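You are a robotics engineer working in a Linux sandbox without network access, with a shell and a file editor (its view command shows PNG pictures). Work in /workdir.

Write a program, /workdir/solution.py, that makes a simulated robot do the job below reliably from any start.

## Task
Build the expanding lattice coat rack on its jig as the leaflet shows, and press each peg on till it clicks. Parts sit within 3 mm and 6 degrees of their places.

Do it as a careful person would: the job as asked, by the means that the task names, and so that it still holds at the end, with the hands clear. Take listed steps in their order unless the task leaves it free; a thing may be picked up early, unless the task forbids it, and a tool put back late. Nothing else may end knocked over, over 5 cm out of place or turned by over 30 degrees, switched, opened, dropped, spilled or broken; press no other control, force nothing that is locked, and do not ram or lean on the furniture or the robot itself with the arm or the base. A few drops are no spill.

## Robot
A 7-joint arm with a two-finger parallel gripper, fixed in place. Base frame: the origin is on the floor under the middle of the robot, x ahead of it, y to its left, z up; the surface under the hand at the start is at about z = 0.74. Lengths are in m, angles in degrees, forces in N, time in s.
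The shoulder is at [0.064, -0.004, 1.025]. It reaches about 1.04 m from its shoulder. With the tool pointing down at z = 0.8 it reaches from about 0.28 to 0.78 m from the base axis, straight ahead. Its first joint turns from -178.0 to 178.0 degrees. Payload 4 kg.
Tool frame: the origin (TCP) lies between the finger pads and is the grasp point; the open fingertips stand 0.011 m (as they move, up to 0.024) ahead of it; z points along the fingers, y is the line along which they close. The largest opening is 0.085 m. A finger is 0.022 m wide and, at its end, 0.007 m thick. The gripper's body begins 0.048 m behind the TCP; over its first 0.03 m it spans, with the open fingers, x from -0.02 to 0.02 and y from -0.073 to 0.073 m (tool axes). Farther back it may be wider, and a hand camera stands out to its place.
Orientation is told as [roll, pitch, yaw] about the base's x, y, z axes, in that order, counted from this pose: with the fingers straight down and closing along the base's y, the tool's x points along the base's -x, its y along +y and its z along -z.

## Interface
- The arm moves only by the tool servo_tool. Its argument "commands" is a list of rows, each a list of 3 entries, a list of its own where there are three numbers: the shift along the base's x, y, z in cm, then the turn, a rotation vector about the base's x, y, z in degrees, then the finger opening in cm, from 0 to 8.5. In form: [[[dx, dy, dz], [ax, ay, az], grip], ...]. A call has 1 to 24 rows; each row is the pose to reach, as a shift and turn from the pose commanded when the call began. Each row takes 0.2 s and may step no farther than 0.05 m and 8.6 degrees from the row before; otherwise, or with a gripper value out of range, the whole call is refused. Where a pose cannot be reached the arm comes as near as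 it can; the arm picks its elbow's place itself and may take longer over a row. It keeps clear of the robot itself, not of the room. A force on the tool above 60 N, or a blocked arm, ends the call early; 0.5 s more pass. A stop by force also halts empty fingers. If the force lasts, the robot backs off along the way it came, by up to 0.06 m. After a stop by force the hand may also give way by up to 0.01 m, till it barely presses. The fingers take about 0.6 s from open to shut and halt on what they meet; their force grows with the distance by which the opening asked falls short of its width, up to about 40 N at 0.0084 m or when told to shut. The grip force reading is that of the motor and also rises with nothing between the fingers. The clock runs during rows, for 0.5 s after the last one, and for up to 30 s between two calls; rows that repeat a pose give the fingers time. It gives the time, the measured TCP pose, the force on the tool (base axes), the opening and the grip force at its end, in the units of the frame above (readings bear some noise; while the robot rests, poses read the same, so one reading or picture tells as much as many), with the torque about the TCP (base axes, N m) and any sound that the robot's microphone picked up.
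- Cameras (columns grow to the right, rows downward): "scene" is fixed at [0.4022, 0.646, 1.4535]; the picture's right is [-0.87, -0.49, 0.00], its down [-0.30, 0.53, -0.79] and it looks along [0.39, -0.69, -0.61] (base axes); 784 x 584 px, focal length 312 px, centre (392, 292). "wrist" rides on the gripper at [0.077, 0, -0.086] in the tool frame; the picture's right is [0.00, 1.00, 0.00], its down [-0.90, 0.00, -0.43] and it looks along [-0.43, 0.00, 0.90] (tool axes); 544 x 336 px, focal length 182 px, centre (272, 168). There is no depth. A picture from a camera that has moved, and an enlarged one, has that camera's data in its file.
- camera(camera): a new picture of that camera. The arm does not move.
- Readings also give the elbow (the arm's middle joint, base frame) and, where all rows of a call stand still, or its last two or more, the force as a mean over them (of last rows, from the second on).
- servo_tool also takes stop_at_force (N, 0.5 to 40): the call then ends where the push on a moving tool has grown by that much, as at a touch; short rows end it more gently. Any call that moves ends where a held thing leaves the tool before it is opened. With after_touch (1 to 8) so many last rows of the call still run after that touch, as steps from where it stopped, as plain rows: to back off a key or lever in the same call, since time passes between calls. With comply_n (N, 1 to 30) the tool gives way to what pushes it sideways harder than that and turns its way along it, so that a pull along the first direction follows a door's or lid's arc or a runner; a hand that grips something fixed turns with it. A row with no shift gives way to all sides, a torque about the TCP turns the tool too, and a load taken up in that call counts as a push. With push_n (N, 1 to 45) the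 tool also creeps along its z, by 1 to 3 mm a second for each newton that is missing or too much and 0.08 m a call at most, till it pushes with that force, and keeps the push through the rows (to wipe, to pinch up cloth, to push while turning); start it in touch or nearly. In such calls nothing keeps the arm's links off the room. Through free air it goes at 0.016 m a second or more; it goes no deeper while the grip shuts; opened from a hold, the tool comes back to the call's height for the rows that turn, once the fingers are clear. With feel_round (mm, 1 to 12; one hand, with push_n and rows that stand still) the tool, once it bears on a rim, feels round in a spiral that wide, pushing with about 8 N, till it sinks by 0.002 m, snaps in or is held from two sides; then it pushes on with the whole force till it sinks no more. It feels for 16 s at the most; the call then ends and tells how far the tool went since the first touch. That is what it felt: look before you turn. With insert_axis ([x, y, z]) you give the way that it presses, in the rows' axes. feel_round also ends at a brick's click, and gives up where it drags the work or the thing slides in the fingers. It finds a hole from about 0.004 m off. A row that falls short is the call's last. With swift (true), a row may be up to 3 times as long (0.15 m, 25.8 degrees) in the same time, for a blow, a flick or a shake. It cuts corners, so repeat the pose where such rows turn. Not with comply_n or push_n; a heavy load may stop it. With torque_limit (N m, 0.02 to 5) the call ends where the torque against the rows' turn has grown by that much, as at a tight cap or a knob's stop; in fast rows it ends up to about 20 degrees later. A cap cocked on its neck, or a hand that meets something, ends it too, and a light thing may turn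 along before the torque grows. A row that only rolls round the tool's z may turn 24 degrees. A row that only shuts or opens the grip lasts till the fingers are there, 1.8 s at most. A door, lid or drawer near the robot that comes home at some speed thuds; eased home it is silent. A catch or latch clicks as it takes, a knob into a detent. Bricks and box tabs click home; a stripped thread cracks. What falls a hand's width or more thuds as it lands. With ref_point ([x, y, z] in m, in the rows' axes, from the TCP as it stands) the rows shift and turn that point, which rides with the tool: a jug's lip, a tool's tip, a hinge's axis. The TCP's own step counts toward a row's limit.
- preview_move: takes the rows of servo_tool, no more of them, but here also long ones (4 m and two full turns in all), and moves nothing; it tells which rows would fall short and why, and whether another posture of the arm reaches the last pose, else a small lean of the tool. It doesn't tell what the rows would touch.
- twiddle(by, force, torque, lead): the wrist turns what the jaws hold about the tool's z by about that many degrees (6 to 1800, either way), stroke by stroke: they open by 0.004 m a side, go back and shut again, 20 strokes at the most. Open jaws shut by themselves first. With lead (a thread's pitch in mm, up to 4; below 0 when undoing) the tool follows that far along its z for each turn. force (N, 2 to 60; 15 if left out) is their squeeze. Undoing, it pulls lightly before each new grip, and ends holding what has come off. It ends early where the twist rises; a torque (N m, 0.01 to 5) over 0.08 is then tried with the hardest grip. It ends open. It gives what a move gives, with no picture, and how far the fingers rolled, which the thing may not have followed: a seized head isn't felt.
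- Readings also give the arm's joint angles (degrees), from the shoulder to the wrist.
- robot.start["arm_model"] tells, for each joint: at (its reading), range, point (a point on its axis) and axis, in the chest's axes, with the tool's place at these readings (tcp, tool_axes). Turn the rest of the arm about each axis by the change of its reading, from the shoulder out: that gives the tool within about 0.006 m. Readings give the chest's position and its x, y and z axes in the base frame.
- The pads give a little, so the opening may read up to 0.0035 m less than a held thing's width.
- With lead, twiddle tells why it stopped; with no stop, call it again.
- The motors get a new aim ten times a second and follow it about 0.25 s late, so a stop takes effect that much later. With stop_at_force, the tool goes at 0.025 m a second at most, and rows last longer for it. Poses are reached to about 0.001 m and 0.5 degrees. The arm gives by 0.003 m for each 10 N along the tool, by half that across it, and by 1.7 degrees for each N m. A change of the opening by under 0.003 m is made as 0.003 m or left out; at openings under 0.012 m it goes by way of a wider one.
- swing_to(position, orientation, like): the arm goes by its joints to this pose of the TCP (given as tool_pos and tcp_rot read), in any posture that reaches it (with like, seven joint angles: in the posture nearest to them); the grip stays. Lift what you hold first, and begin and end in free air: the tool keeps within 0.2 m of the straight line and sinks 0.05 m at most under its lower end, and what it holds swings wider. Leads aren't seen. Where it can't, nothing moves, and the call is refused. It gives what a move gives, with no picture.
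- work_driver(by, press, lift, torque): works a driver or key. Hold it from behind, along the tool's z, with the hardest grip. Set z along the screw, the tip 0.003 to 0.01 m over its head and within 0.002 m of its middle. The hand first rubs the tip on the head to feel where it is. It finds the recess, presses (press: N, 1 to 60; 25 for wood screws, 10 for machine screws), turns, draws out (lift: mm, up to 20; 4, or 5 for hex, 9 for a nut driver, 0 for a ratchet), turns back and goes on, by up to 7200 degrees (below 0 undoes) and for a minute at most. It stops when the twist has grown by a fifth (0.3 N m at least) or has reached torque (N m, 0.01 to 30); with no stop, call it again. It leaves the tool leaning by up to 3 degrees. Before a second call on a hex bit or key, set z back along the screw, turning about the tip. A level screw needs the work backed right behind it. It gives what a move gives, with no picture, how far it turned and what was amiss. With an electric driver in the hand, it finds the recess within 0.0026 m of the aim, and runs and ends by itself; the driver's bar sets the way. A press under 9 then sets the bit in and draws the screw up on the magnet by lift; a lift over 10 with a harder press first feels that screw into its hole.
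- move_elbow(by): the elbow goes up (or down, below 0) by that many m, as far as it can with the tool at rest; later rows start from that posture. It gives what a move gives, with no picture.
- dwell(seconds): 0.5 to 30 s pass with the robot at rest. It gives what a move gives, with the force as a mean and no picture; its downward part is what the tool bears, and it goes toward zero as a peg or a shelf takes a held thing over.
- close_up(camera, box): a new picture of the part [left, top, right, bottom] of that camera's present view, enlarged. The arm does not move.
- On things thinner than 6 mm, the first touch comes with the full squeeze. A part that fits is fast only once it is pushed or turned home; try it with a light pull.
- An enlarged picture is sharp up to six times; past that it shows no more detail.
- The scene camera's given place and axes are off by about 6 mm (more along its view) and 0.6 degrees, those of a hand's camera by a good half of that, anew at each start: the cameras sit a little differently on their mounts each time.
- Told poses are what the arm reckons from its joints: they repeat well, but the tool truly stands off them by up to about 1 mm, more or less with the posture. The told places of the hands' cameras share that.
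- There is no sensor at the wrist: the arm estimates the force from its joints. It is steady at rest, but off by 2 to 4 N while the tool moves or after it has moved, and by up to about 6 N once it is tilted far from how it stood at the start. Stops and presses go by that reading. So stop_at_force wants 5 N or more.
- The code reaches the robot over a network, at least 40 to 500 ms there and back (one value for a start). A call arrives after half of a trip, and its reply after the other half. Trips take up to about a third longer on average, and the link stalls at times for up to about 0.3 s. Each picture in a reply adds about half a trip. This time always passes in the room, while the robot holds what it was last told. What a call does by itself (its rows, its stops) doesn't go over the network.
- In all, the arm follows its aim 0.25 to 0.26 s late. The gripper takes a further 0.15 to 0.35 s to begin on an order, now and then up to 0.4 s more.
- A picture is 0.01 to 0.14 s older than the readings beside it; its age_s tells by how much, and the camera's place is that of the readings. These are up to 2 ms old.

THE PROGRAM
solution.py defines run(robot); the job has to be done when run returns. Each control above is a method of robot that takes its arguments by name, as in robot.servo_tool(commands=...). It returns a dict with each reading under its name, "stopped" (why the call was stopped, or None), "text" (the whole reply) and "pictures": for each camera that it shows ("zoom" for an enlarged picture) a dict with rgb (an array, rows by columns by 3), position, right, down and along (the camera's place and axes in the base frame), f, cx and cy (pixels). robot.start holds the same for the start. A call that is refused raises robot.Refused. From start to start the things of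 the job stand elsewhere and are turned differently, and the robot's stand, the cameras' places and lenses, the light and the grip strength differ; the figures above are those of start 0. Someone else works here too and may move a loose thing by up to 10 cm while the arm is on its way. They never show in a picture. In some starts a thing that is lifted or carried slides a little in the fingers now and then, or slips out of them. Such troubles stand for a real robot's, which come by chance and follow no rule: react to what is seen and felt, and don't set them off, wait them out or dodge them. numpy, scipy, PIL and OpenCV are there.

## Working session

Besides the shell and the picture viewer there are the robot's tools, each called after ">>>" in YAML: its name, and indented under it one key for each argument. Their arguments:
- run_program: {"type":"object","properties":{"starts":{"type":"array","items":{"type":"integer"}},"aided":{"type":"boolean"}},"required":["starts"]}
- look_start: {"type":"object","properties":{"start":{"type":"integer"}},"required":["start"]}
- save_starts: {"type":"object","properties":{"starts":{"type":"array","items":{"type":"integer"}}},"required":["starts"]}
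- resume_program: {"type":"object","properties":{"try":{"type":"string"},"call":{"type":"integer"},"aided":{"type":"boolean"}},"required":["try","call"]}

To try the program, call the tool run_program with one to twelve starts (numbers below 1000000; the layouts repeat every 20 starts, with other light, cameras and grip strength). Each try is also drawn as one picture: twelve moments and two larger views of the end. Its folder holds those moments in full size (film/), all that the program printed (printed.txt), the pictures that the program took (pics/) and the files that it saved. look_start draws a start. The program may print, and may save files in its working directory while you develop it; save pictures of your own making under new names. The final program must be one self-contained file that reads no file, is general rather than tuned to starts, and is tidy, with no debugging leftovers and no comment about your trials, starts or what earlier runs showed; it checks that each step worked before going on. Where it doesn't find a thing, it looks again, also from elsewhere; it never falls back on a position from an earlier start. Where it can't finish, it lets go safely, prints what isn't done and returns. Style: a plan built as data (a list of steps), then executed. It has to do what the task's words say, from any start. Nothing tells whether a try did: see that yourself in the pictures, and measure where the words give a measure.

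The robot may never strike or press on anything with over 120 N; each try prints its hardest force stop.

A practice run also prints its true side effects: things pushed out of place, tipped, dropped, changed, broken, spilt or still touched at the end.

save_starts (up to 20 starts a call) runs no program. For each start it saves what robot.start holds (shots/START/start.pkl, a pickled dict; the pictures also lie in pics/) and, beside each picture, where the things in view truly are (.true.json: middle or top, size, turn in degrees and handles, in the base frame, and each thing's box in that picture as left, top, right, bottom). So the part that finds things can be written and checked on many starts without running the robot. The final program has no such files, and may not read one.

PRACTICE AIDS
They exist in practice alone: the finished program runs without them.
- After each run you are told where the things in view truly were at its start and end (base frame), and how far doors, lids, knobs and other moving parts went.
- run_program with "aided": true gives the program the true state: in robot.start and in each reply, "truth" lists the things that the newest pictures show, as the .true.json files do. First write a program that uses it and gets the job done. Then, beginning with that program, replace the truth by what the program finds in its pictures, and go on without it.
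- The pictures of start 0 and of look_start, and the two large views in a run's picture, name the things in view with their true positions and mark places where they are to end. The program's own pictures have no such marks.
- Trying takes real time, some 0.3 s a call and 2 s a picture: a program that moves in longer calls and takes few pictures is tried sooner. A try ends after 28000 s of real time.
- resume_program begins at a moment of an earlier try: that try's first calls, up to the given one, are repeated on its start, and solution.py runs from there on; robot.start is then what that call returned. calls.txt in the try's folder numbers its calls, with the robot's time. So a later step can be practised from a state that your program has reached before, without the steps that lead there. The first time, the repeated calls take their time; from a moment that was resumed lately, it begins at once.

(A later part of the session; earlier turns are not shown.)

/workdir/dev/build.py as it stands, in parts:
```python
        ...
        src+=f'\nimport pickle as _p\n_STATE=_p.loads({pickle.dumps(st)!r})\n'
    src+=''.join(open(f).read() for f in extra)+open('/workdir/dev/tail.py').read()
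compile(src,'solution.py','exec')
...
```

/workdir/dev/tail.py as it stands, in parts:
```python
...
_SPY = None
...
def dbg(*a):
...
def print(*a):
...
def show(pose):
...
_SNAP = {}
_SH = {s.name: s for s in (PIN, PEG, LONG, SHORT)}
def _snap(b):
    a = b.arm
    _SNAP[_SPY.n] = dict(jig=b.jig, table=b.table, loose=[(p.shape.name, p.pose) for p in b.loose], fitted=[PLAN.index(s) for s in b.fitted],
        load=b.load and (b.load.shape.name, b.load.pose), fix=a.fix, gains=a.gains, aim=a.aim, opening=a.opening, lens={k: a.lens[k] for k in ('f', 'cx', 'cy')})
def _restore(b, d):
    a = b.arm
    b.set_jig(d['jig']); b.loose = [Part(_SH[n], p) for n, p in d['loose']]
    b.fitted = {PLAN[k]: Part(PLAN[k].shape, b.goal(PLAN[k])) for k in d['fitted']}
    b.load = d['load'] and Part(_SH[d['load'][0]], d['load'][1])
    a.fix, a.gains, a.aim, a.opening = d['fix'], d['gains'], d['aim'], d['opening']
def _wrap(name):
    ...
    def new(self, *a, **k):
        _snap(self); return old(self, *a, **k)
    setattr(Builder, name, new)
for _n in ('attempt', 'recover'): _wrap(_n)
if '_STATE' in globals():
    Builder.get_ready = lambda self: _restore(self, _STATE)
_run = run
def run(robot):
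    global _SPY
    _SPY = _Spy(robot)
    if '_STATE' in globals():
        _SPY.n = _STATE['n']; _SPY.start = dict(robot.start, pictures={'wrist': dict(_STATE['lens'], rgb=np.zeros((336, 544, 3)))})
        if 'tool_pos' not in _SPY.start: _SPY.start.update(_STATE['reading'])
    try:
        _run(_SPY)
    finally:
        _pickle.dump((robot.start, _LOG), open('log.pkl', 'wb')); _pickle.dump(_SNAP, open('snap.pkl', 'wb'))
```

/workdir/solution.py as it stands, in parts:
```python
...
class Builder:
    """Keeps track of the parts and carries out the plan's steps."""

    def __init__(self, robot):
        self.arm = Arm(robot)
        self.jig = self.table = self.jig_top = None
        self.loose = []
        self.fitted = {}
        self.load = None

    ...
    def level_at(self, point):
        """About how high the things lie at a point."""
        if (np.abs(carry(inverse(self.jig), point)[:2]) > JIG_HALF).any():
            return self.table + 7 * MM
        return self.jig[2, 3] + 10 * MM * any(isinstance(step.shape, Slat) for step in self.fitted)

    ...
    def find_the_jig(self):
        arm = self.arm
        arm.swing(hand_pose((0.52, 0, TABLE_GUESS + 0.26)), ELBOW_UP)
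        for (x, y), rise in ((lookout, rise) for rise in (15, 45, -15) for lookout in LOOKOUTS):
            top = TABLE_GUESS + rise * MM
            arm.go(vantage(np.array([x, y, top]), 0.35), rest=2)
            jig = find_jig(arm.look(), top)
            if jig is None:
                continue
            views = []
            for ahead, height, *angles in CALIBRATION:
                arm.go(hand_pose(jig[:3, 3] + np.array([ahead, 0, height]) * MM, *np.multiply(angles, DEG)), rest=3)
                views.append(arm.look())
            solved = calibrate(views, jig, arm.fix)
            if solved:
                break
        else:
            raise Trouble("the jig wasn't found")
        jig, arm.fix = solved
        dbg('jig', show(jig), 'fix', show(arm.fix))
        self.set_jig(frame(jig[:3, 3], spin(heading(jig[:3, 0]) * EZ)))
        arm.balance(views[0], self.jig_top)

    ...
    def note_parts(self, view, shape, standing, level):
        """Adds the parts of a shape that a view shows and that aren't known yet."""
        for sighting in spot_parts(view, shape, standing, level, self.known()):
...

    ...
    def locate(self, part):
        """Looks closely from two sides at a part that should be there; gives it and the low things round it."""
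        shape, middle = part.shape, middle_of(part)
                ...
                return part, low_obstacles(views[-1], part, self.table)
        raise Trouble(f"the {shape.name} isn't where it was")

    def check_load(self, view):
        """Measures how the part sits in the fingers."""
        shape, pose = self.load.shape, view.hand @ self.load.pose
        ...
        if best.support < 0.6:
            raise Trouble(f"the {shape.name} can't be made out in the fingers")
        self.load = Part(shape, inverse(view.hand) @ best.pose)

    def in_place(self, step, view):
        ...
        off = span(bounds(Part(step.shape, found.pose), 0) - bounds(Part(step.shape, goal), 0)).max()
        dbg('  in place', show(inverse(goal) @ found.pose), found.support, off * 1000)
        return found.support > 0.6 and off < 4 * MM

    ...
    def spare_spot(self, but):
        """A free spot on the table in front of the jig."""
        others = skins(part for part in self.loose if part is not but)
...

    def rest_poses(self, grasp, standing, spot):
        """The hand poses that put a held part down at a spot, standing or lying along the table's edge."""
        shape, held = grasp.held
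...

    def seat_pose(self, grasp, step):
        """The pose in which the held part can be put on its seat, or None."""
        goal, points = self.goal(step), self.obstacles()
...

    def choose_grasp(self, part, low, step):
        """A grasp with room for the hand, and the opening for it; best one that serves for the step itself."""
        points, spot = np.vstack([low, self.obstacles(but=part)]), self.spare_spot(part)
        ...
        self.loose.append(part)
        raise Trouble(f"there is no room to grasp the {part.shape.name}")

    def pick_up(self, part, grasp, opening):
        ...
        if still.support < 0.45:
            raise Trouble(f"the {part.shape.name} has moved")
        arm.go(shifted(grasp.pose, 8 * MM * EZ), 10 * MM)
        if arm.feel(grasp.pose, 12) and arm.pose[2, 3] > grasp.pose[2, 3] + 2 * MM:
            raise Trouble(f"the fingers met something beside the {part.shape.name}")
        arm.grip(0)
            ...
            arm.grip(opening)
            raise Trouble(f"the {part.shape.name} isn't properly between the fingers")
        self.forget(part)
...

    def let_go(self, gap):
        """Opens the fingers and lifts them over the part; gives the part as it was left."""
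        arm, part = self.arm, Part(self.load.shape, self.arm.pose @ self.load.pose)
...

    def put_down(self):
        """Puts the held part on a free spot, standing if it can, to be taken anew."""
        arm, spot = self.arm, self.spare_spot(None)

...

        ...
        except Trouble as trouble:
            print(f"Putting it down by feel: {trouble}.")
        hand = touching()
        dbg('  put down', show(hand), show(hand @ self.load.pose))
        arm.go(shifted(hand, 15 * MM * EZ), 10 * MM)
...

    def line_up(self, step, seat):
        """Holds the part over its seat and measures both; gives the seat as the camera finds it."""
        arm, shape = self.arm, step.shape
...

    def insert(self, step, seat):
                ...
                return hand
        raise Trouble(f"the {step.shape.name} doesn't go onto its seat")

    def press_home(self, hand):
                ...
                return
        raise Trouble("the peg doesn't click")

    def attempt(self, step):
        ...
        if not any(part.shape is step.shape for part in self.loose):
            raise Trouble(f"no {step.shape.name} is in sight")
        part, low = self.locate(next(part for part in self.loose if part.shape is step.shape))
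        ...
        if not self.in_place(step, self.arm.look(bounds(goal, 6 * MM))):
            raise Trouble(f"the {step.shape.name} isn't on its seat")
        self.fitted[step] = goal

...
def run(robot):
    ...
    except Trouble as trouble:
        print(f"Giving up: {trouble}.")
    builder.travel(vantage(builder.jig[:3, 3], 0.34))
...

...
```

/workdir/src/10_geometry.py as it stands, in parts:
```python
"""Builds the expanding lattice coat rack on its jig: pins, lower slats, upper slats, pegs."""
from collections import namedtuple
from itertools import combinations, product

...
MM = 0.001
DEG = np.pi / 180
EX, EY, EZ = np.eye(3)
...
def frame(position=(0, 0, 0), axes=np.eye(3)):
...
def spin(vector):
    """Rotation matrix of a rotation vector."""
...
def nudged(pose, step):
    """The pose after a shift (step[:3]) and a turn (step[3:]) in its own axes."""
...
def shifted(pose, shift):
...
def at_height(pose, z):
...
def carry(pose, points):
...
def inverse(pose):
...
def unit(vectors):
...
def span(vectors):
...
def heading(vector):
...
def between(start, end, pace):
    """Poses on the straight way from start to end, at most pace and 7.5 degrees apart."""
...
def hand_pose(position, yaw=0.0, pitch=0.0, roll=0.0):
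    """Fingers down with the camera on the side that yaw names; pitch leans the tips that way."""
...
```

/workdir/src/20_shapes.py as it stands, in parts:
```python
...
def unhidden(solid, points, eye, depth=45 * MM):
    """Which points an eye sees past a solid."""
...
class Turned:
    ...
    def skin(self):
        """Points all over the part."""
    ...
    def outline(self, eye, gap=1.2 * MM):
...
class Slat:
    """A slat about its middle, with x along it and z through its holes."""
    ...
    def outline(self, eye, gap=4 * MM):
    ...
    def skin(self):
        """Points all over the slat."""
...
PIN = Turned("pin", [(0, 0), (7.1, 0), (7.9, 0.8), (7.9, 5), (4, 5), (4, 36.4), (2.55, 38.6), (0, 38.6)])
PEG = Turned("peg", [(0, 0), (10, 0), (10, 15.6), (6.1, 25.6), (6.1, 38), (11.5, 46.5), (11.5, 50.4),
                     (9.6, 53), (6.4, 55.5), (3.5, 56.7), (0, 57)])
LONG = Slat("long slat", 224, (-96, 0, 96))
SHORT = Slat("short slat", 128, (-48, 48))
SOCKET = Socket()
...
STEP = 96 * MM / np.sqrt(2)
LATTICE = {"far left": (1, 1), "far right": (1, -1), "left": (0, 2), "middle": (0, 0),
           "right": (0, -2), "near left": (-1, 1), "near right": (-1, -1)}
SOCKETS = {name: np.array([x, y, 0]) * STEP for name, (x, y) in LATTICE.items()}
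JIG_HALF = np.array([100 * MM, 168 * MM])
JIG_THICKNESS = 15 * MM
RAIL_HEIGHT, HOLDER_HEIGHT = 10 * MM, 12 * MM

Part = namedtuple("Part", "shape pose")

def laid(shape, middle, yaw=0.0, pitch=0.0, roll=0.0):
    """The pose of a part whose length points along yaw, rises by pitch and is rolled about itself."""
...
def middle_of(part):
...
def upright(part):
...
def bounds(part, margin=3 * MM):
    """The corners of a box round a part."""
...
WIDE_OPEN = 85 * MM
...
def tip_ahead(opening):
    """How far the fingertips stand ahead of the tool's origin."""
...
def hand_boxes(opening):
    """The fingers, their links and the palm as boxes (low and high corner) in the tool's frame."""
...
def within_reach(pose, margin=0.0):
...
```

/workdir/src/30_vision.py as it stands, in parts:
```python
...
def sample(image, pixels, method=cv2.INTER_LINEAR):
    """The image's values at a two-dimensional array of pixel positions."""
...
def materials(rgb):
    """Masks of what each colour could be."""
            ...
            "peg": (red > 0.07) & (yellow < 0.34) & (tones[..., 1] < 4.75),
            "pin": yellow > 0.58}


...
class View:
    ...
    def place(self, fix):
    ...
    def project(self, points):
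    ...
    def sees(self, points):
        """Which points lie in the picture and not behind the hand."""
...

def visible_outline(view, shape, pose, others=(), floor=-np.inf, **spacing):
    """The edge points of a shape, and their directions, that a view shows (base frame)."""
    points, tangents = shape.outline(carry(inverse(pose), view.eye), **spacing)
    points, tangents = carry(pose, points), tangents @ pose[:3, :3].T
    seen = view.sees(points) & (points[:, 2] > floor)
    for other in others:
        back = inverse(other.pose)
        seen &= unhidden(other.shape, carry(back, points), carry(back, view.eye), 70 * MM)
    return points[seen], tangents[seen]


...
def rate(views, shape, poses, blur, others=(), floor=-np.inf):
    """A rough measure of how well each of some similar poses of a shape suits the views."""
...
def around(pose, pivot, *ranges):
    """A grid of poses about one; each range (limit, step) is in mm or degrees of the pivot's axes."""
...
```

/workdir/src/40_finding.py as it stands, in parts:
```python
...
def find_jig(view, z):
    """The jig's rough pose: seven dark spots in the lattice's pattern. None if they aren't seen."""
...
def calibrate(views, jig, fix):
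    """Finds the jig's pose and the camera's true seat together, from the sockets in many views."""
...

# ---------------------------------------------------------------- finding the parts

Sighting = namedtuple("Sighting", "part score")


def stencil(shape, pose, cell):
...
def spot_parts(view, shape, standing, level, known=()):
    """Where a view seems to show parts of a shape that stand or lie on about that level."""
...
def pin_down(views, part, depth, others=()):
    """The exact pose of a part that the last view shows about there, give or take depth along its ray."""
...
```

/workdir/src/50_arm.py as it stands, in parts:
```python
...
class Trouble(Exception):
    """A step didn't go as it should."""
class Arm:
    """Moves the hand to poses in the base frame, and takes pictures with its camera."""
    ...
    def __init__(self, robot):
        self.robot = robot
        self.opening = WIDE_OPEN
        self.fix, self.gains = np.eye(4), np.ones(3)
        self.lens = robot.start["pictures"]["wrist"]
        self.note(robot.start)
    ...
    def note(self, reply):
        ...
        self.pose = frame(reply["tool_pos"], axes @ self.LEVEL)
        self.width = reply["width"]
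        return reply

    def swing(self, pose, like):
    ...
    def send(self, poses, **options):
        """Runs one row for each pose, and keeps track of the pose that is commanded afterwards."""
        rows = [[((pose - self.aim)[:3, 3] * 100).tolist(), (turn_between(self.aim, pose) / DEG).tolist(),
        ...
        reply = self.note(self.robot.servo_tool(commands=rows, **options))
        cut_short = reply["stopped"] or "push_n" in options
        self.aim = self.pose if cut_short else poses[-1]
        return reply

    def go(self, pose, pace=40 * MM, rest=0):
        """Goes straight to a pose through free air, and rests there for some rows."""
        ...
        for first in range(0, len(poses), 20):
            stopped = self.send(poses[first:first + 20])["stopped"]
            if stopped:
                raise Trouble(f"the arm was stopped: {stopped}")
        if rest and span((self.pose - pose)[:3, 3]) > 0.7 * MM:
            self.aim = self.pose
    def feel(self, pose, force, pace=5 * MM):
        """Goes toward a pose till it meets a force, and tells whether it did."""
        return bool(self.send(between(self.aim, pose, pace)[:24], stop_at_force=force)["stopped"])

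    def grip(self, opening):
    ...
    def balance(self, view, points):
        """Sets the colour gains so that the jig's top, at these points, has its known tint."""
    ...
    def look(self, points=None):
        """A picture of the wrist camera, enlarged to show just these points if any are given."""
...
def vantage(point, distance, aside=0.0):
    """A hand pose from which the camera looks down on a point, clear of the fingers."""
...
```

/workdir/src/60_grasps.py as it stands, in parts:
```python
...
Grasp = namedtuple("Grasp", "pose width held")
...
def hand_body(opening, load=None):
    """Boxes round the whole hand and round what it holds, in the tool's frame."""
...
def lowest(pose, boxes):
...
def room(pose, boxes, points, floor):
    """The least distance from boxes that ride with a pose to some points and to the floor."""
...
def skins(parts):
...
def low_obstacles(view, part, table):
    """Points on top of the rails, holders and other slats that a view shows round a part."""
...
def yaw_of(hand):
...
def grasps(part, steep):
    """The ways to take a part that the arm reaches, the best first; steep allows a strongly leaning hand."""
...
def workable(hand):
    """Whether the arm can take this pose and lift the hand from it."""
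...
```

```bash
cd /workdir; python3 - <<'E'
import re
def sub(path, old, new, count=1):
    s=open(path).read(); assert old in s, (path, old); open(path,'w').write(s.replace(old,new,count))

sub('src/30_vision.py','''            "pin": yellow > 0.58}
''','''            "pin": yellow > 0.58,
            "paper": (np.abs(red) < 0.08) & (np.abs(yellow - 0.06) < 0.09) & (tones[..., 1] > 4.6)}
''')
sub('src/30_vision.py','''def visible_outline(view, shape, pose, others=(), floor=-np.inf, **spacing):
    """The edge points of a shape, and their directions, that a view shows (base frame)."""
    points, tangents = shape.outline(carry(inverse(pose), view.eye), **spacing)
    points, tangents = carry(pose, points), tangents @ pose[:3, :3].T
    seen = view.sees(points) & (points[:, 2] > floor)
    for other in others:
        back = inverse(other.pose)
        seen &= unhidden(other.shape, carry(back, points), carry(back, view.eye), 70 * MM)
    return points[seen], tangents[seen]
''','''def visible(view, points, others):
    """Which points a view shows past the hand and past some parts."""
    seen = view.sees(points)
    for other in others:
        back = inverse(other.pose)
        seen &= unhidden(other.shape, carry(back, points), carry(back, view.eye), 70 * MM)
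    return seen


def visible_outline(view, shape, pose, others=(), floor=-np.inf, **spacing):
    """The edge points of a shape, and their directions, that a view shows (base frame)."""
    points, tangents = shape.outline(carry(inverse(pose), view.eye), **spacing)
    points, tangents = carry(pose, points), tangents @ pose[:3, :3].T
    seen = visible(view, points, others) & (points[:, 2] > floor)
    return points[seen], tangents[seen]


def tinted(view, part, others=()):
    """The share of a part that has its material's colour in a view."""
    points = carry(part.pose, part.shape.skin() * [0.7, 0.7, 1])
    points = points[visible(view, points, others)]
    if not len(points):
        return 0.0
    return materials(sample(view.rgb, view.project(points)[None]))[part.shape.material].mean()
''')
sub('src/40_finding.py','''


# ---------------------------------------------------------------- finding the parts
''','''

def find_leaflet(view, jig):
    """Points all over the leaflet that stands behind the jig: paper inside its rim, none outside. Or None."""
    paper = cv2.blur(np.float32(materials(view.rgb)["paper"]), (2, 2))
    half, slope = LEAFLET_WIDTH / 2, spin(LEAFLET_LEAN * EY)

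    def rim(inset):
        foot = [(0, y, inset) for y in np.linspace(-half, half, 21)[1:-1]]
        sides = [(0, side * (half - inset), z) for side in (1, -1) for z in np.linspace(0.01, 0.12, 8)]
        return np.array(foot + sides) @ slope.T

    pose = jig @ frame((2 * JIG_HALF[0], 0, -JIG_THICKNESS))
    for inset, ranges in ((12 * MM, ((120, 6), (150, 10), (30, 2))), (5 * MM, ((8, 2), (12, 2), (2, 0.5)))):
        poses = around(pose, pose, *ranges[:2], None, None, None, ranges[2])
        scores = np.zeros(len(poses))
        for chunk in np.array_split(np.arange(len(poses)), 10):
            inside, outside = (rim(way) @ poses[chunk, :3, :3].transpose(0, 2, 1) + poses[chunk, None, :3, 3]
                               for way in (inset, -inset))
            scores[chunk] = (sample(paper, view.project(inside)) - sample(paper, view.project(outside))).mean(1)
        pose = poses[scores.argmax()]
    dbg('leaflet', show(pose), scores.max())
    if scores.max() < 0.5:
        return None
    face = np.mgrid[0:0:1j, -half:half:45j, 0:LEAFLET_SLANT:31j].reshape(3, -1).T @ slope.T
    return carry(pose, np.vstack([face] + [face[np.abs(face[:, 1]) > 0.9 * half] * [1, 1, low] for low in (0.3, 0.6)]))


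# ---------------------------------------------------------------- finding the parts
''')
sub('src/20_shapes.py','''RAIL_HEIGHT, HOLDER_HEIGHT = 10 * MM, 12 * MM
''','''RAIL_HEIGHT, HOLDER_HEIGHT = 10 * MM, 12 * MM
LEAFLET_WIDTH, LEAFLET_SLANT, LEAFLET_LEAN = 436 * MM, 303 * MM, 28.5 * DEG
''')
sub('src/50_arm.py','''        self.opening = WIDE_OPEN
        self.fix''','''        self.opening = WIDE_OPEN
        self.clicks = 0
        self.fix''')
sub('src/50_arm.py','''        self.width = reply["width"]
        return reply
''','''        self.width, self.force = reply["width"], np.array(reply["force"])
        self.clicks += any(sound in str(reply.get("heard")) for sound in ("snap", "click"))
        return reply
''')
sub('src/50_arm.py','''        cut_short = reply["stopped"] or "push_n" in options
        self.aim = self.pose if cut_short else poses[-1]
        return reply
''','''        stopped = reply["stopped"]
        self.aim = self.pose if stopped else poses[-1]
        if stopped and ("stop_at_force" not in options or "left the tool" in stopped):
            raise Trouble(f"the arm stopped: {stopped}")
        return bool(stopped)
''')
sub('src/50_arm.py','''        """Runs one row for each pose, and keeps track of the pose that is commanded afterwards."""''','''        """Runs one row for each pose; tells whether a force that was to stop them did."""''')
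sub('src/50_arm.py','''            stopped = self.send(poses[first:first + 20])["stopped"]
            if stopped:
                raise Trouble(f"the arm was stopped: {stopped}")
''','''            self.send(poses[first:first + 20])
''')
sub('src/50_arm.py','''        return bool(self.send(between(self.aim, pose, pace)[:24], stop_at_force=force)["stopped"])''','''        return self.send(between(self.aim, pose, pace)[:24], stop_at_force=force)''')
open('src/50_arm.py','a').write('''

def bearing_down(hand, depth):
    """The aim at which the hand bears down where it is; under load the arm gives upward and outward."""
    return shifted(hand, -depth * (EZ + 0.36 * unit(hand[:3, 3] * [1, 1, 0])))
''')
E
cat > src/70_job.py <<'E'


# ---------------------------------------------------------------- the plan

# A step fits a part over these sockets, or presses it home there. The part's origin ends at the height
# seat over the jig's top, meets its mate at the height entry, and waits at the height hover while the
# camera checks both.
Step = namedtuple("Step", "action shape sockets seat entry hover")
PIN_TIP = PIN.length - SOCKET.DEPTH
SNAP_TRAVEL = 5 * MM


def pin_step(socket):
    return Step("fit", PIN, (socket,), -SOCKET.DEPTH, 0.0, 12 * MM)


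def slat_step(layer, *sockets):
    shape, entry = LONG if len(sockets) == 3 else SHORT, PIN_TIP + Slat.THICKNESS / 2
    return Step("fit", shape, sockets, (layer + 0.5) * Slat.THICKNESS, entry, entry + 12 * MM)


def peg_steps(socket):
    press = Step("press", PEG, (socket,), 2 * Slat.THICKNESS, PIN_TIP, PIN_TIP + 28 * MM)
    return press._replace(action="fit", seat=press.seat + SNAP_TRAVEL), press


RIGHT_TO_LEFT = ("right", "far right", "near right", "middle", "far left", "near left", "left")
PLAN = [
    *map(pin_step, RIGHT_TO_LEFT),
    slat_step(0, "near left", "middle", "far right"),
    slat_step(0, "left", "far left"),
    slat_step(0, "near right", "right"),
    slat_step(1, "near right", "middle", "far left"),
    slat_step(1, "near left", "left"),
    slat_step(1, "right", "far right"),
    *chain(*map(peg_steps, RIGHT_TO_LEFT)),
]
KIT = Counter(step.shape for step in PLAN if step.action == "fit")


def describe(step):
    return f"{step.action} the {step.shape.name} at {' - '.join(step.sockets)}"


# Where the hand first looks for the jig, and the hand's poses about the jig for calibrating the camera:
# (x, height) in mm, (yaw, pitch, roll) in degrees.
TABLE_GUESS = 0.74
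LOOKOUTS = ((0.6, 0.0), (0.6, 0.25), (0.6, -0.25), (0.45, 0.0), (0.72, 0.0))
ELBOW_UP = [0, 25, 0, 90, 0, 65, 0]
CALIBRATION = ((0, 140, 0, 0, 0), (0, 100, -45, 0, 0), (0, 100, -90, 0, 0), (0, 110, 0, 0, -20),
               (0, 110, 0, 20, 0), (0, 110, 0, 0, 20), (0, 100, 90, 0, 0), (0, 100, 45, 0, 0),
               (-40, 100, 0, -12, 0))
# Points about the jig's middle over which the camera looks for parts, and spots to put a part down.
STATIONS = ((0, 0.28), (0, -0.32), (0.12, -0.32), (-0.12, -0.32), (0.22, -0.32), (0, 0), (-0.2, 0),
            (-0.2, 0.3), (-0.26, -0.32), (0.14, 0), (0.17, 0.3), (-0.32, 0.15), (-0.32, -0.15))
SPARE_SPOTS = ((-0.2, 0), (-0.2, 0.12), (-0.2, -0.08), (-0.2, 0.24))
ATTEMPTS = 24
MOST_PRESS = 50.0


# ---------------------------------------------------------------- doing the job

class Builder:
    """Keeps track of the parts and carries out the plan's steps."""

    def __init__(self, robot):
        self.arm = Arm(robot)
        self.jig = self.table = self.jig_top = None
        self.leaflet = np.empty((0, 3))
        self.loose = []
        self.done = set()
        self.load = None

    # ---- what is where

    def set_jig(self, jig):
        self.jig, self.table = jig, jig[2, 3] - JIG_THICKNESS
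        grid = np.mgrid[-1:1:67j, -1:1:113j, 0:0:1j].reshape(3, -1).T
        self.jig_top = carry(jig, grid * [*JIG_HALF, 0])

    def goal(self, step):
        sockets = np.array([SOCKETS[name] for name in step.sockets])
        yaw = heading(sockets[-1] - sockets[0])
        return self.jig @ frame(sockets.mean(0) + step.seat * EZ, spin(yaw * EZ))

    def fitted(self):
        """The parts on the jig, by their shapes and sockets."""
        return {(step.shape, step.sockets): Part(step.shape, self.goal(step)) for step in PLAN if step in self.done}

    def known(self, but=None):
        return [part for part in (*self.loose, *self.fitted().values()) if part is not but]

    def obstacles(self, but=None):
        return np.vstack([self.jig_top, skins(self.known(but))])

    def missing(self, shape):
        return max(0, KIT[shape] - sum(part.shape is shape for part in self.known()))

    def forget(self, part):
        self.loose = [other for other in self.loose if other is not part]

    def level_at(self, point):
        """About how high the things lie at a point."""
        if (np.abs(carry(inverse(self.jig), point)[:2]) > JIG_HALF).any():
            return self.table + 7 * MM
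        return self.jig[2, 3] + 10 * MM * any(isinstance(step.shape, Slat) for step in self.done)

    def spares_leaflet(self, hand, berth=9 * MM):
        return room(hand, hand_body(30 * MM, self.load), self.leaflet, -np.inf) > berth

    # ---- moving

    def travel(self, pose, rest=0):
        """Goes to a pose: up as far as needed, across, if need be round the leaflet, and down."""
        arm, points = self.arm, self.obstacles()
        boxes = hand_body(max(arm.width, arm.opening), self.load)
        berth = 5 * MM if self.spares_leaflet(arm.aim, 6 * MM) else -np.inf

        def free(hand):
            return (within_reach(hand, -8 * MM) and room(hand, boxes, points, self.jig[2, 3]) > 9 * MM
                    and self.spares_leaflet(hand, berth))

        levels = min(arm.aim[2, 3], pose[2, 3]) + np.arange(0, 200, 5) * MM
        for level, farthest in product(levels, self.jig[0, 3] + np.array([np.inf, 0.06, 0.0])):
            start, end = (at_height(one, max(one[2, 3], level)) for one in (arm.aim, pose))
            corners = [start, *(shifted(one, (farthest - one[0, 3]) * EX) for one in (start, end)
                                if one[0, 3] > farthest), end]
            way = chain([end, start], *(between(a, b, 12 * MM) for a, b in zip(corners, corners[1:])))
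            if all(map(free, way)):
                break
        else:
            raise Trouble("there is no free way for the hand")
        if start[2, 3] > arm.aim[2, 3]:
            arm.go(start, 15 * MM)
        pace = 30 * MM if self.load else 45 * MM
        for corner in corners[1:-1]:
            arm.go(corner, pace)
        if end[2, 3] > pose[2, 3]:
            arm.go(end, pace)
            pace = 15 * MM
        arm.go(pose, pace, rest)

    def go_over(self, point, distance, asides=(0.0,)):
        """Takes the camera to where it looks down on a point."""
        for scale, aside in product((1, 1.3, 1.6, 2), asides):
            pose = vantage(point, scale * distance, scale * aside)
            if self.spares_leaflet(pose, 20 * MM):
                break
        self.travel(pose, rest=2)

    # ---- looking

    def find_the_jig(self):
        arm = self.arm
        arm.swing(hand_pose((0.52, 0, TABLE_GUESS + 0.26)), ELBOW_UP)
        for (x, y), rise in ((lookout, rise) for rise in (15, 45, -15) for lookout in LOOKOUTS):
            top = TABLE_GUESS + rise * MM
            arm.go(vantage(np.array([x, y, top]), 0.35), rest=2)
            jig = find_jig(arm.look(), top)
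            if jig is None:
                continue
            views = []
            for ahead, height, *angles in CALIBRATION:
                arm.go(hand_pose(jig[:3, 3] + np.array([ahead, 0, height]) * MM, *np.multiply(angles, DEG)), rest=3)
                views.append(arm.look())
            solved = calibrate(views, jig, arm.fix)
            if solved:
                break
        else:
            raise Trouble("the jig wasn't found")
        jig, arm.fix = solved
        dbg('jig', show(jig), 'fix', show(arm.fix))
        self.set_jig(frame(jig[:3, 3], spin(heading(jig[:3, 0]) * EZ)))
        arm.balance(views[0], self.jig_top)

    def find_the_leaflet(self):
        for aside in (0, 0.15, -0.15):
            self.travel(hand_pose(carry(self.jig, [0, aside, 0.2]), pitch=30 * DEG), rest=1)
            points = find_leaflet(self.arm.look(), self.jig)
            if points is not None:
                self.leaflet = points
                return

    def get_ready(self):
        self.find_the_jig()
        self.find_the_leaflet()
        self.survey()
        self.loose.sort(key=lambda part: span(middle_of(part) - self.jig[:3, 3]))

    def note_parts(self, view, shape, standing, level):
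        """Adds the parts of a shape that a view shows and that aren't known yet."""
        for sighting in spot_parts(view, shape, standing, level, self.known()):
            if not self.missing(shape):
                return
            found = pin_down([view], sighting.part, 0.0 if standing else 12 * MM, self.known())
            part = Part(shape, found.pose)
            taken = any(span(middle_of(part) - middle_of(other)) < 14 * MM for other in self.loose)
            dbg('  spotted', shape.name, standing, show(found.pose), sighting.score, found.support, tinted(view, part, self.known()), taken)
            if found.support > 0.7 and not taken and tinted(view, part, self.known()) > 0.4:
                self.loose.insert(0, part)

    def survey(self, near=None):
        """Looks over the table, first near a point if one is given, till no part is missing."""
        points = [carry(self.jig, [x, y, 0]) for x, y in STATIONS]
        if near is not None:
            points = [np.r_[near[:2], self.jig[2, 3]]] + sorted(points, key=lambda point: span(point - near))
        tile = np.array(list(product((-0.125, 0.125), (-0.2, 0.2), (0,))))
        for point in points:
            wanted = [shape for shape in KIT if self.missing(shape)]
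            if not wanted:
                return
            self.arm.opening = WIDE_OPEN
            self.go_over(point, 0.34)
            level, views = self.level_at(point), {}
            for shape in wanted:
                small = isinstance(shape, Turned)
                if small not in views:
                    views[small] = self.arm.look(point + tile if small else None)
                for standing in (True, False) if small else (False,):
                    if self.missing(shape):
                        self.note_parts(views[small], shape, standing, level)

    def locate(self, part):
        """Looks closely from two sides at a part that should be there; gives it and the low things round it."""
        shape, middle = part.shape, middle_of(part)
        distance = max(0.21, 2.3 * shape.half.max())
        self.go_over(middle, distance, np.copysign(0.45 * distance, -middle[1]) * np.array([1, -1]))
        views = [self.arm.look(bounds(part, 20 * MM))]
        self.go_over(middle, distance)
        views.append(self.arm.look(bounds(part, 30 * MM)))
        self.forget(part)
        others = [other for other in self.known() if span(middle_of(other) - middle) < 0.2]
        level = part.pose[2, 3] if upright(part) else self.level_at(middle)
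        sightings = spot_parts(views[-1], shape, upright(part), level, others)
        for sighting in [one for one in sightings if span((middle_of(one.part) - middle)[:2]) < 30 * MM][:2]:
            found = pin_down(views, sighting.part, 24 * MM, others)
            part = Part(shape, found.pose)
            dbg('  located', shape.name, show(found.pose), sighting.score, found.support, tinted(views[-1], part, others))
            if found.support > 0.62 and tinted(views[-1], part, others) > 0.4:
                self.loose.insert(0, part)
                return part, low_obstacles(views[-1], part, self.table)
        raise Trouble(f"the {shape.name} isn't where it was")

    def check_load(self, view):
        """Measures how the part sits in the fingers."""
        shape, pose = self.load.shape, view.hand @ self.load.pose
        pivot = frame(carry(view.hand, 15 * MM * EZ), view.hand[:3, :3])
        slack = (4, 2, 4, 5, 5, 2) if isinstance(shape, Slat) else (4, 1, 4, 0.5, 5, 0.01)
        others = list(self.fitted().values())
        best = fit([view], shape, pose, slack, others=others)
        if best.support < 0.93:
            rated = []
            for pitch in (0, 6, -6, 12, -12, 20, -20, 30, -30):
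                tilted = nudged(pivot, np.r_[0, 0, 0, 0, pitch * DEG, 0]) @ inverse(pivot) @ pose
                poses = around(tilted, pivot, (15, 1), (1, 1), (12, 1.5), None, (3, 1.5))
                scores = rate([view], shape, poses, 0.4 * MM)
                rated.append((scores.max(), poses[scores.argmax()]))
            for _, guess in sorted(rated, key=lambda pair: -pair[0])[:3]:
                best = max(best, fit([view], shape, guess, slack, others=others), key=lambda one: one.support)
        dbg('  in hand', show(inverse(pose) @ best.pose), best.support, self.arm.width * 1000)
        if best.support < 0.6:
            raise Trouble(f"the {shape.name} can't be made out in the fingers")
        self.load = Part(shape, inverse(view.hand) @ best.pose)

    def in_place(self, step):
        """Whether a picture from here shows the step's part on its seat."""
        shape, goal = step.shape, self.goal(step)
        view = self.arm.look(bounds(Part(shape, goal), 6 * MM))
        others = [part for key, part in self.fitted().items() if key != (shape, step.sockets)]
        slack = (2, 2, 2, 2, 2, 1) if isinstance(shape, Slat) else (2, 2, 2, 3, 3, 0.01)
        for sunk in (0, SNAP_TRAVEL) if (step.action, shape) == ("fit", PEG) else (0,):
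            seated = Part(shape, shifted(goal, -sunk * EZ))
            found = fit([view], *seated, slack, others=others, floor=self.jig[2, 3] - 1 * MM)
            part = Part(shape, found.pose)
            off = span(bounds(part, 0) - bounds(seated, 0)).max()
            dbg('  in place', describe(step), show(inverse(seated.pose) @ found.pose), found.support, off * 1000, tinted(view, part, others))
            if found.support > 0.6 and off < 4.5 * MM and tinted(view, part, others) > 0.4:
                return True
        return False

    def inspect(self, latest=None):
        """Looks at each uppermost part on the jig, and at the seat of the latest step, to see what is done."""
        self.arm.opening = WIDE_OPEN
        self.go_over(carry(self.jig, 0.05 * EX), 0.32)
        covered = set()
        for step in reversed(PLAN):
            if step in self.done or (step is latest and step.action == "fit"):
                if covered.intersection(step.sockets) or self.in_place(step):
                    self.done.add(step)
                    covered.update(step.sockets)
                else:
                    self.done.discard(step)

    # ---- handling

    def spare_spot(self, but):
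        """A free spot on the table in front of the jig."""
        others = skins(part for part in self.loose if part is not but)
        spots = [carry(self.jig, [x, y, -JIG_THICKNESS]) for x, y in SPARE_SPOTS]
        return max(spots, key=lambda spot: span(others - spot).min(initial=0.16))

    def rest_poses(self, grasp, standing, spot):
        """The hand poses that put a held part down at a spot, standing or lying along the table's edge."""
        shape, held = grasp.held
        sides = np.copysign(90 * DEG, yaw_of(grasp.pose)) * np.array([1, -1])
        if standing:
            poses = [frame(spot, spin(yaw * EZ)) for yaw in sides]
        elif isinstance(shape, Slat):
            poses = [laid(shape, spot, yaw) for yaw in sides]
        else:
            poses = [laid(shape, spot, yaw, roll=roll) for yaw, roll in product(sides, (0, np.pi))]
        hands = []
        for pose in poses:
            hand = pose @ inverse(held)
            if isinstance(shape, Slat):
                roll = np.arcsin(hand[2, 1])
                hand = frame(hand[:3, 3], spin((np.clip(roll, -0.6, 0.6) - roll) * hand[:3, 0]) @ hand[:3, :3])
            if -hand[2, 2] > np.cos(46 * DEG) and workable(hand):
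                hands.append(hand)
        return sorted(hands, key=lambda hand: abs(yaw_of(hand) - yaw_of(grasp.pose)))

    def seat_pose(self, grasp, step):
        """The pose in which the held part can be put on its seat, or None."""
        goal, points = self.goal(step), self.obstacles()
        for yaw in (0,) if isinstance(step.shape, Slat) else (0, 20, -20, 45, -45):
            pose = goal @ frame(axes=spin(yaw * DEG * EZ))
            hand = pose @ inverse(grasp.held.pose)
            level = abs(hand[2, 1]) < np.sin(6 * DEG) and -15 * DEG < np.arcsin(hand[2, 0]) < 41 * DEG
            if (level and hand[2, 2] < 0 and workable(hand) and abs(yaw_of(hand) - yaw_of(grasp.pose)) < 165 * DEG
                    and room(hand, hand_body(grasp.width + 8 * MM), points, self.table) > 0.5 * MM
                    and self.spares_leaflet(hand)):
                return pose
        return None

    def choose_grasp(self, part, low, step):
        """A grasp with room for the hand, and the opening for it; best one that serves for the step itself."""
        points, spot = np.vstack([low, self.obstacles(but=part)]), self.spare_spot(part)
        points = points[span(points - middle_of(part)) < 0.3]
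        ways = grasps(part, steep=span(middle_of(part) - spot) < 0.06)
        uses = [lambda grasp: self.seat_pose(grasp, step) is not None,
                lambda grasp: isinstance(part.shape, Turned) and self.rest_poses(grasp, True, spot),
                lambda grasp: self.rest_poses(grasp, False, spot)]
        for gap, least in ((5 * MM, 0.9 * MM), (2.5 * MM, 0.5 * MM), (1.5 * MM, 0.05 * MM)):
            for use, grasp in product(uses, ways):
                widths = grasp.width + 2 * gap, grasp.width + 1 * MM
                if (all(room(grasp.pose, hand_body(width), points, self.table) > least for width in widths)
                        and self.spares_leaflet(grasp.pose) and use(grasp)):
                    return grasp, widths[0]
        self.forget(part)
        self.loose.append(part)
        raise Trouble(f"there is no room to grasp the {part.shape.name}")

    def pick_up(self, part, grasp, opening):
        arm = self.arm
        dbg('  grasp', show(grasp.pose), 'held', show(grasp.held.pose), opening * 1000)
        top = skins([part])[:, 2].max()
        rise = top + 12 * MM - lowest(grasp.pose, hand_boxes(opening))
        arm.opening = opening
        self.travel(shifted(grasp.pose, rise * EZ), rest=2)
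        still = fit([arm.look(bounds(part, 5 * MM))], *part, (2, 2, 0.1, 0.1, 0.1, 0.1), others=self.known(but=part))
        dbg('  still', show(inverse(part.pose) @ still.pose), still.support)
        if still.support < 0.45:
            raise Trouble(f"the {part.shape.name} has moved")
        arm.go(shifted(grasp.pose, 8 * MM * EZ), 10 * MM)
        if arm.feel(grasp.pose, 12) and arm.pose[2, 3] > grasp.pose[2, 3] + 2 * MM:
            raise Trouble(f"the fingers met something beside the {part.shape.name}")
        arm.grip(0)
        dbg('  gripped', arm.width * 1000, show(inverse(grasp.pose) @ arm.pose))
        if not -4.5 * MM < arm.width - grasp.width < 3 * MM:
            arm.grip(opening)
            raise Trouble(f"the {part.shape.name} isn't properly between the fingers")
        self.forget(part)
        self.load = Part(part.shape, inverse(arm.pose) @ grasp.pose @ grasp.held.pose)
        arm.go(shifted(arm.aim, 12 * MM * EZ), 5 * MM)

    def let_go(self, gap):
        """Opens the fingers and lifts them over the part; gives the part as it was left."""
        arm, part = self.arm, Part(self.load.shape, self.arm.pose @ self.load.pose)
        self.load = None
        arm.grip(min(arm.width + 2 * gap, WIDE_OPEN))
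        rise = skins([part])[:, 2].max() + 15 * MM - lowest(arm.aim, hand_boxes(arm.opening))
        arm.go(shifted(arm.aim, rise * EZ), 10 * MM, rest=1)
        return part

    def put_down(self):
        """Puts the held part on a free spot, standing if it can, to be taken anew."""
        arm, spot = self.arm, self.spare_spot(None)

        def touching():
            grasp = Grasp(arm.aim, arm.width, self.load)
            hands = self.rest_poses(grasp, True, spot) if isinstance(self.load.shape, Turned) else []
            hand = (hands + self.rest_poses(grasp, False, spot) + [hand_pose(spot)])[0]
            bottom = min(skins([Part(self.load.shape, hand @ self.load.pose)])[:, 2].min(),
                         lowest(hand, hand_body(arm.width)) - 0.5 * MM)
            return shifted(hand, (self.table + 0.5 * MM - bottom) * EZ)

        self.travel(shifted(touching(), 25 * MM * EZ), rest=2)
        try:
            self.check_load(arm.look(bounds(Part(self.load.shape, arm.pose @ self.load.pose), 12 * MM)))
        except Trouble as trouble:
            print(f"Putting it down by feel: {trouble}.")
        hand = touching()
        dbg('  put down', show(hand), show(hand @ self.load.pose))
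        arm.go(shifted(hand, 15 * MM * EZ), 10 * MM)
        arm.feel(hand, 8)
        self.loose.insert(0, self.let_go(14 * MM))

    def line_up(self, step):
        """Holds the part over its seat and measures both; gives the seat as the camera finds it."""
        arm, shape = self.arm, step.shape
        for _ in range(4):
            seat = self.seat_pose(Grasp(arm.aim, arm.width, self.load), step)
            if seat is None:
                raise Trouble(f"the {shape.name} sits too askew in the fingers")
            over = shifted(seat, (step.hover - step.seat) * EZ)
            self.travel(over @ inverse(self.load.pose), rest=2)
            view = arm.look(np.vstack([bounds(Part(shape, over), 10 * MM),
                                       bounds(Part(SOCKET, shifted(seat, (step.entry - step.seat) * EZ)))]))
            self.check_load(view)
            load = Part(shape, view.hand @ self.load.pose)
            if span(bounds(load) - bounds(Part(shape, over))).max() < 4 * MM:
                break
        if isinstance(shape, Slat):
            return seat
        if shape is PIN:
            mate, floor = Part(SOCKET, shifted(seat, -step.seat * EZ)), -np.inf
        else:
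            mate, floor = Part(PIN, shifted(seat, -(step.seat + SOCKET.DEPTH) * EZ)), seat[2, 3] - 2 * MM
        found = fit([view], *mate, (2, 2, 0.01, 0.01, 0.01, 0.01), others=[load], floor=floor)
        dbg('  mate', show(inverse(mate.pose) @ found.pose)[:2], found.support)
        return shifted(seat, (found.pose - mate.pose)[:3, 3]) if found.support > 0.6 else seat

    def insert(self, step):
        """Lowers the held part onto its seat, twisting it where it catches on the rim."""
        arm = self.arm
        slack = 4 * MM if step.shape is PEG else 2 * MM
        for _ in range(3):
            seat = self.line_up(step)
            hand = seat @ inverse(self.load.pose)
            arm.go(shifted(hand, (step.entry - step.seat + 4 * MM) * EZ), 5 * MM)
            arm.feel(shifted(hand, -0.5 * MM * EZ), 14)
            dbg('  down', show(inverse(seat) @ arm.pose @ self.load.pose), arm.force)
            proud = arm.pose[2, 3] - hand[2, 3]
            if proud > slack and isinstance(step.shape, Turned):
                pressed = bearing_down(shifted(seat, proud * EZ), 4.5 * MM)
                arm.send([pressed @ frame(axes=spin(twist * DEG * EZ)) @ inverse(self.load.pose)
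                          for twist in (0, 6, 12, 6, 0, -6, -12, -6, 0)])
                arm.feel(hand, 14)
                dbg('  twisted', show(inverse(seat) @ arm.pose @ self.load.pose), arm.force)
            if arm.pose[2, 3] < hand[2, 3] + slack:
                return
        raise Trouble(f"the {step.shape.name} doesn't go onto its seat")

    # ---- the steps

    def fit(self, step):
        """Takes a part to the step's seat, or else to where it can be taken better."""
        if not any(part.shape is step.shape for part in self.loose):
            raise Trouble(f"no {step.shape.name} is in sight")
        part, low = self.locate(next(part for part in self.loose if part.shape is step.shape))
        grasp, opening = self.choose_grasp(part, low, step)
        self.pick_up(part, grasp, opening)
        if self.seat_pose(grasp, step) is None:
            self.put_down()
            return
        self.arm.clicks = 0
        self.insert(step)
        self.let_go(4 * MM)
        if not self.in_place(step):
            raise Trouble(f"the {step.shape.name} isn't on its seat")
        self.done.add(step)

    def press(self, step):
        """Bears down on a peg with the shut fingers, harder and harder, till it clicks."""
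        arm = self.arm
        home = hand_pose(carry(self.goal(step), (PEG.length + tip_ahead(0)) * EZ))
        clear = shifted(home, (SNAP_TRAVEL + 15 * MM) * EZ)
        arm.opening = 0
        self.travel(clear, rest=3)
        for depth in np.arange(0, 40, 4) * MM:
            if arm.clicks or arm.force[2] > MOST_PRESS:
                break
            arm.go(bearing_down(shifted(home, SNAP_TRAVEL * EZ), depth), 4 * MM)
            dbg('  press', depth * 1000, (arm.pose - home)[:3, 3] * 1000, arm.force, arm.clicks)
        arm.go(clear, 8 * MM)
        if not arm.clicks:
            raise Trouble("the peg doesn't click")
        self.done.add(step)

    def take_stock(self, step):
        """After trouble: empties the hand, and finds out anew what is where."""
        scene = self.arm.pose[:3, 3]
        if self.load and self.arm.width > 4 * MM:
            self.put_down()
        self.load = None
        self.inspect(step)
        self.survey(near=scene)

    def build(self):
        """Carries out the plan's first open step, again and again, till a last look finds all in place."""
        tries, upset = Counter(), False
        while len(self.done) < len(PLAN):
            step = next(step for step in PLAN if step not in self.done)
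            tries[step] += 1
            if tries[step] > ATTEMPTS:
                raise Trouble(f"too many tries to {describe(step)}")
            dbg(describe(step), 'upset' * upset)
            try:
                (self.take_stock if upset else getattr(self, step.action))(step)
                upset = False
                if len(self.done) == len(PLAN):
                    self.inspect()
            except (Trouble, self.arm.robot.Refused) as trouble:
                print(f"Trying to {describe(step)}: {trouble}.")
                upset = True

    def withdraw(self):
        """Puts down what the hand holds and takes it clear of the work."""
        arm = self.arm
        if self.load and arm.width > 4 * MM:
            self.put_down()
        self.load = None
        if self.jig is not None:
            self.go_over(carry(self.jig, -0.1 * EX), 0.36)


def run(robot):
    builder = Builder(robot)
    for stage in ((builder.get_ready, builder.build), (builder.withdraw,)):
        try:
            for act in stage:
                act()
        except (Trouble, robot.Refused) as trouble:
            print(f"Giving up: {trouble}.")
    undone = [describe(step) for step in PLAN if step not in builder.done]
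    print(f"Not done: {'; '.join(undone)}." if undone else "The rack is built and every peg has clicked.")
E
sed -i 's/^from collections import namedtuple/from collections import Counter, namedtuple/; s/^from itertools import combinations, product/from itertools import chain, combinations, product/' src/10_geometry.py
python3 - <<'E'
p='/workdir/dev/tail.py';s=open(p).read()
s=s.replace("fitted=[PLAN.index(s) for s in b.fitted],","fitted=[PLAN.index(s) for s in b.done], leaflet=b.leaflet, clicks=a.clicks,")
s=s.replace("    b.fitted = {PLAN[k]: Part(PLAN[k].shape, b.goal(PLAN[k])) for k in d['fitted']}\n","    b.done = {PLAN[k] for k in d['fitted']}; b.leaflet = d.get('leaflet', b.leaflet); a.clicks = d.get('clicks', 0)\n")
s=s.replace("('attempt', 'recover')","('fit', 'press', 'take_stock')")
s=s.replace("'tool_pos' not in _SPY.start: _SPY.start.update(_STATE['reading'])","'tool_pos' not in _SPY.start: _SPY.start.update(_STATE['reading'], force=[0, 0, 0])")
s=s.replace("    _SNAP[_SPY.n] = dict(","    _SNAP[_SPY.n] = dict(upset=name == 'take_stock', ").replace("def _snap(b):","def _snap(b, name):").replace("_snap(self);","_snap(self, name);")
s=s.replace("    Builder.get_ready = lambda self: _restore(self, _STATE)\n","""    def _ready(self):
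        _restore(self, _STATE)
        if _STATE.get('upset'): self.take_stock(next(step for step in PLAN if step not in self.done))
    Builder.get_ready = _ready
""")
open(p,'w').write(s)
E
python3 dev/build.py resume 012_start3 306
```

```text
(no output)
```

>>> resume_program:
  try: "012_start3"
  call: 306

```text
start 3: the program ran to its end; ended at 816 s after 233 calls; force stops 0; side effects: none; picture: runs/013_start3/film.png
truly, at the start (base frame, m): pivot pin middle [0.596, 0.237, 0.766], turned -87.0 degrees; pivot pin middle [0.642, 0.237, 0.766], turned -90.0 degrees; pivot pin middle [0.688, 0.237, 0.766], turned -90.0 degrees; pivot pin middle [0.734, 0.237, 0.766], turned -90.0 degrees; pivot pin middle [0.619, 0.193, 0.766], turned -90.0 degrees; pivot pin middle [0.665, 0.193, 0.766], turned -90.0 degrees; pivot pin middle [0.711, 0.193, 0.766], turned -90.0 degrees; short slat middle [0.783, -0.433, 0.755], turned -4.0 degrees; long slat middle [0.624, -0.301, 0.755], turned -4.0 degrees; short slat middle [0.614, -0.413, 0.755], turned 6.0 degrees; short slat middle [0.842, -0.33, 0.751], turned 0.0 degrees; long slat middle [0.685, -0.23, 0.755], turned -2.0 degrees; short slat middle [0.598, -0.357, 0.755], turned 1.0 degrees; coat peg middle [0.596, 0.347, 0.775], turned 0.0 degrees; coat peg middle [0.642, 0.347, 0.775], turned 0.0 degrees; coat peg middle [0.688, 0.347, 0.775], turned 0.0 degrees
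truly, at the end (base frame, m): short slat middle [0.616, 0.077, 0.77], turned 45.0 degrees; long slat middle [0.65, -0.025, 0.77], turned 45.0 degrees; short slat middle [0.616, -0.127, 0.76], turned -45.0 degrees; short slat middle [0.684, -0.127, 0.77], turned 45.0 degrees; long slat middle [0.65, -0.025, 0.76], turned -45.0 degrees; short slat middle [0.684, 0.077, 0.76], turned -45.0 degrees; coat peg middle [0.582, 0.043, 0.803], turned 0.0 degrees; coat peg middle [0.649, -0.025, 0.804], turned 0.0 degrees; coat peg middle [0.717, 0.043, 0.804], turned 0.0 degrees; coat peg middle [0.65, 0.111, 0.804], turned -89.0 degrees; coat peg middle [0.717, -0.093, 0.804], turned 0.0 degrees; coat peg middle [0.649, -0.16, 0.804], turned 0.0 degrees; coat peg middle [0.582, -0.092, 0.804], turned 1.0 degrees
[380] Trying to fit the peg at near right: the peg isn't on its seat.
[461] Trying to fit the peg at near left: the peg isn't on its seat.
[488] Trying to fit the peg at left: the peg sits too askew in the fingers.
[539] The rack is built and every peg has clicked.
```

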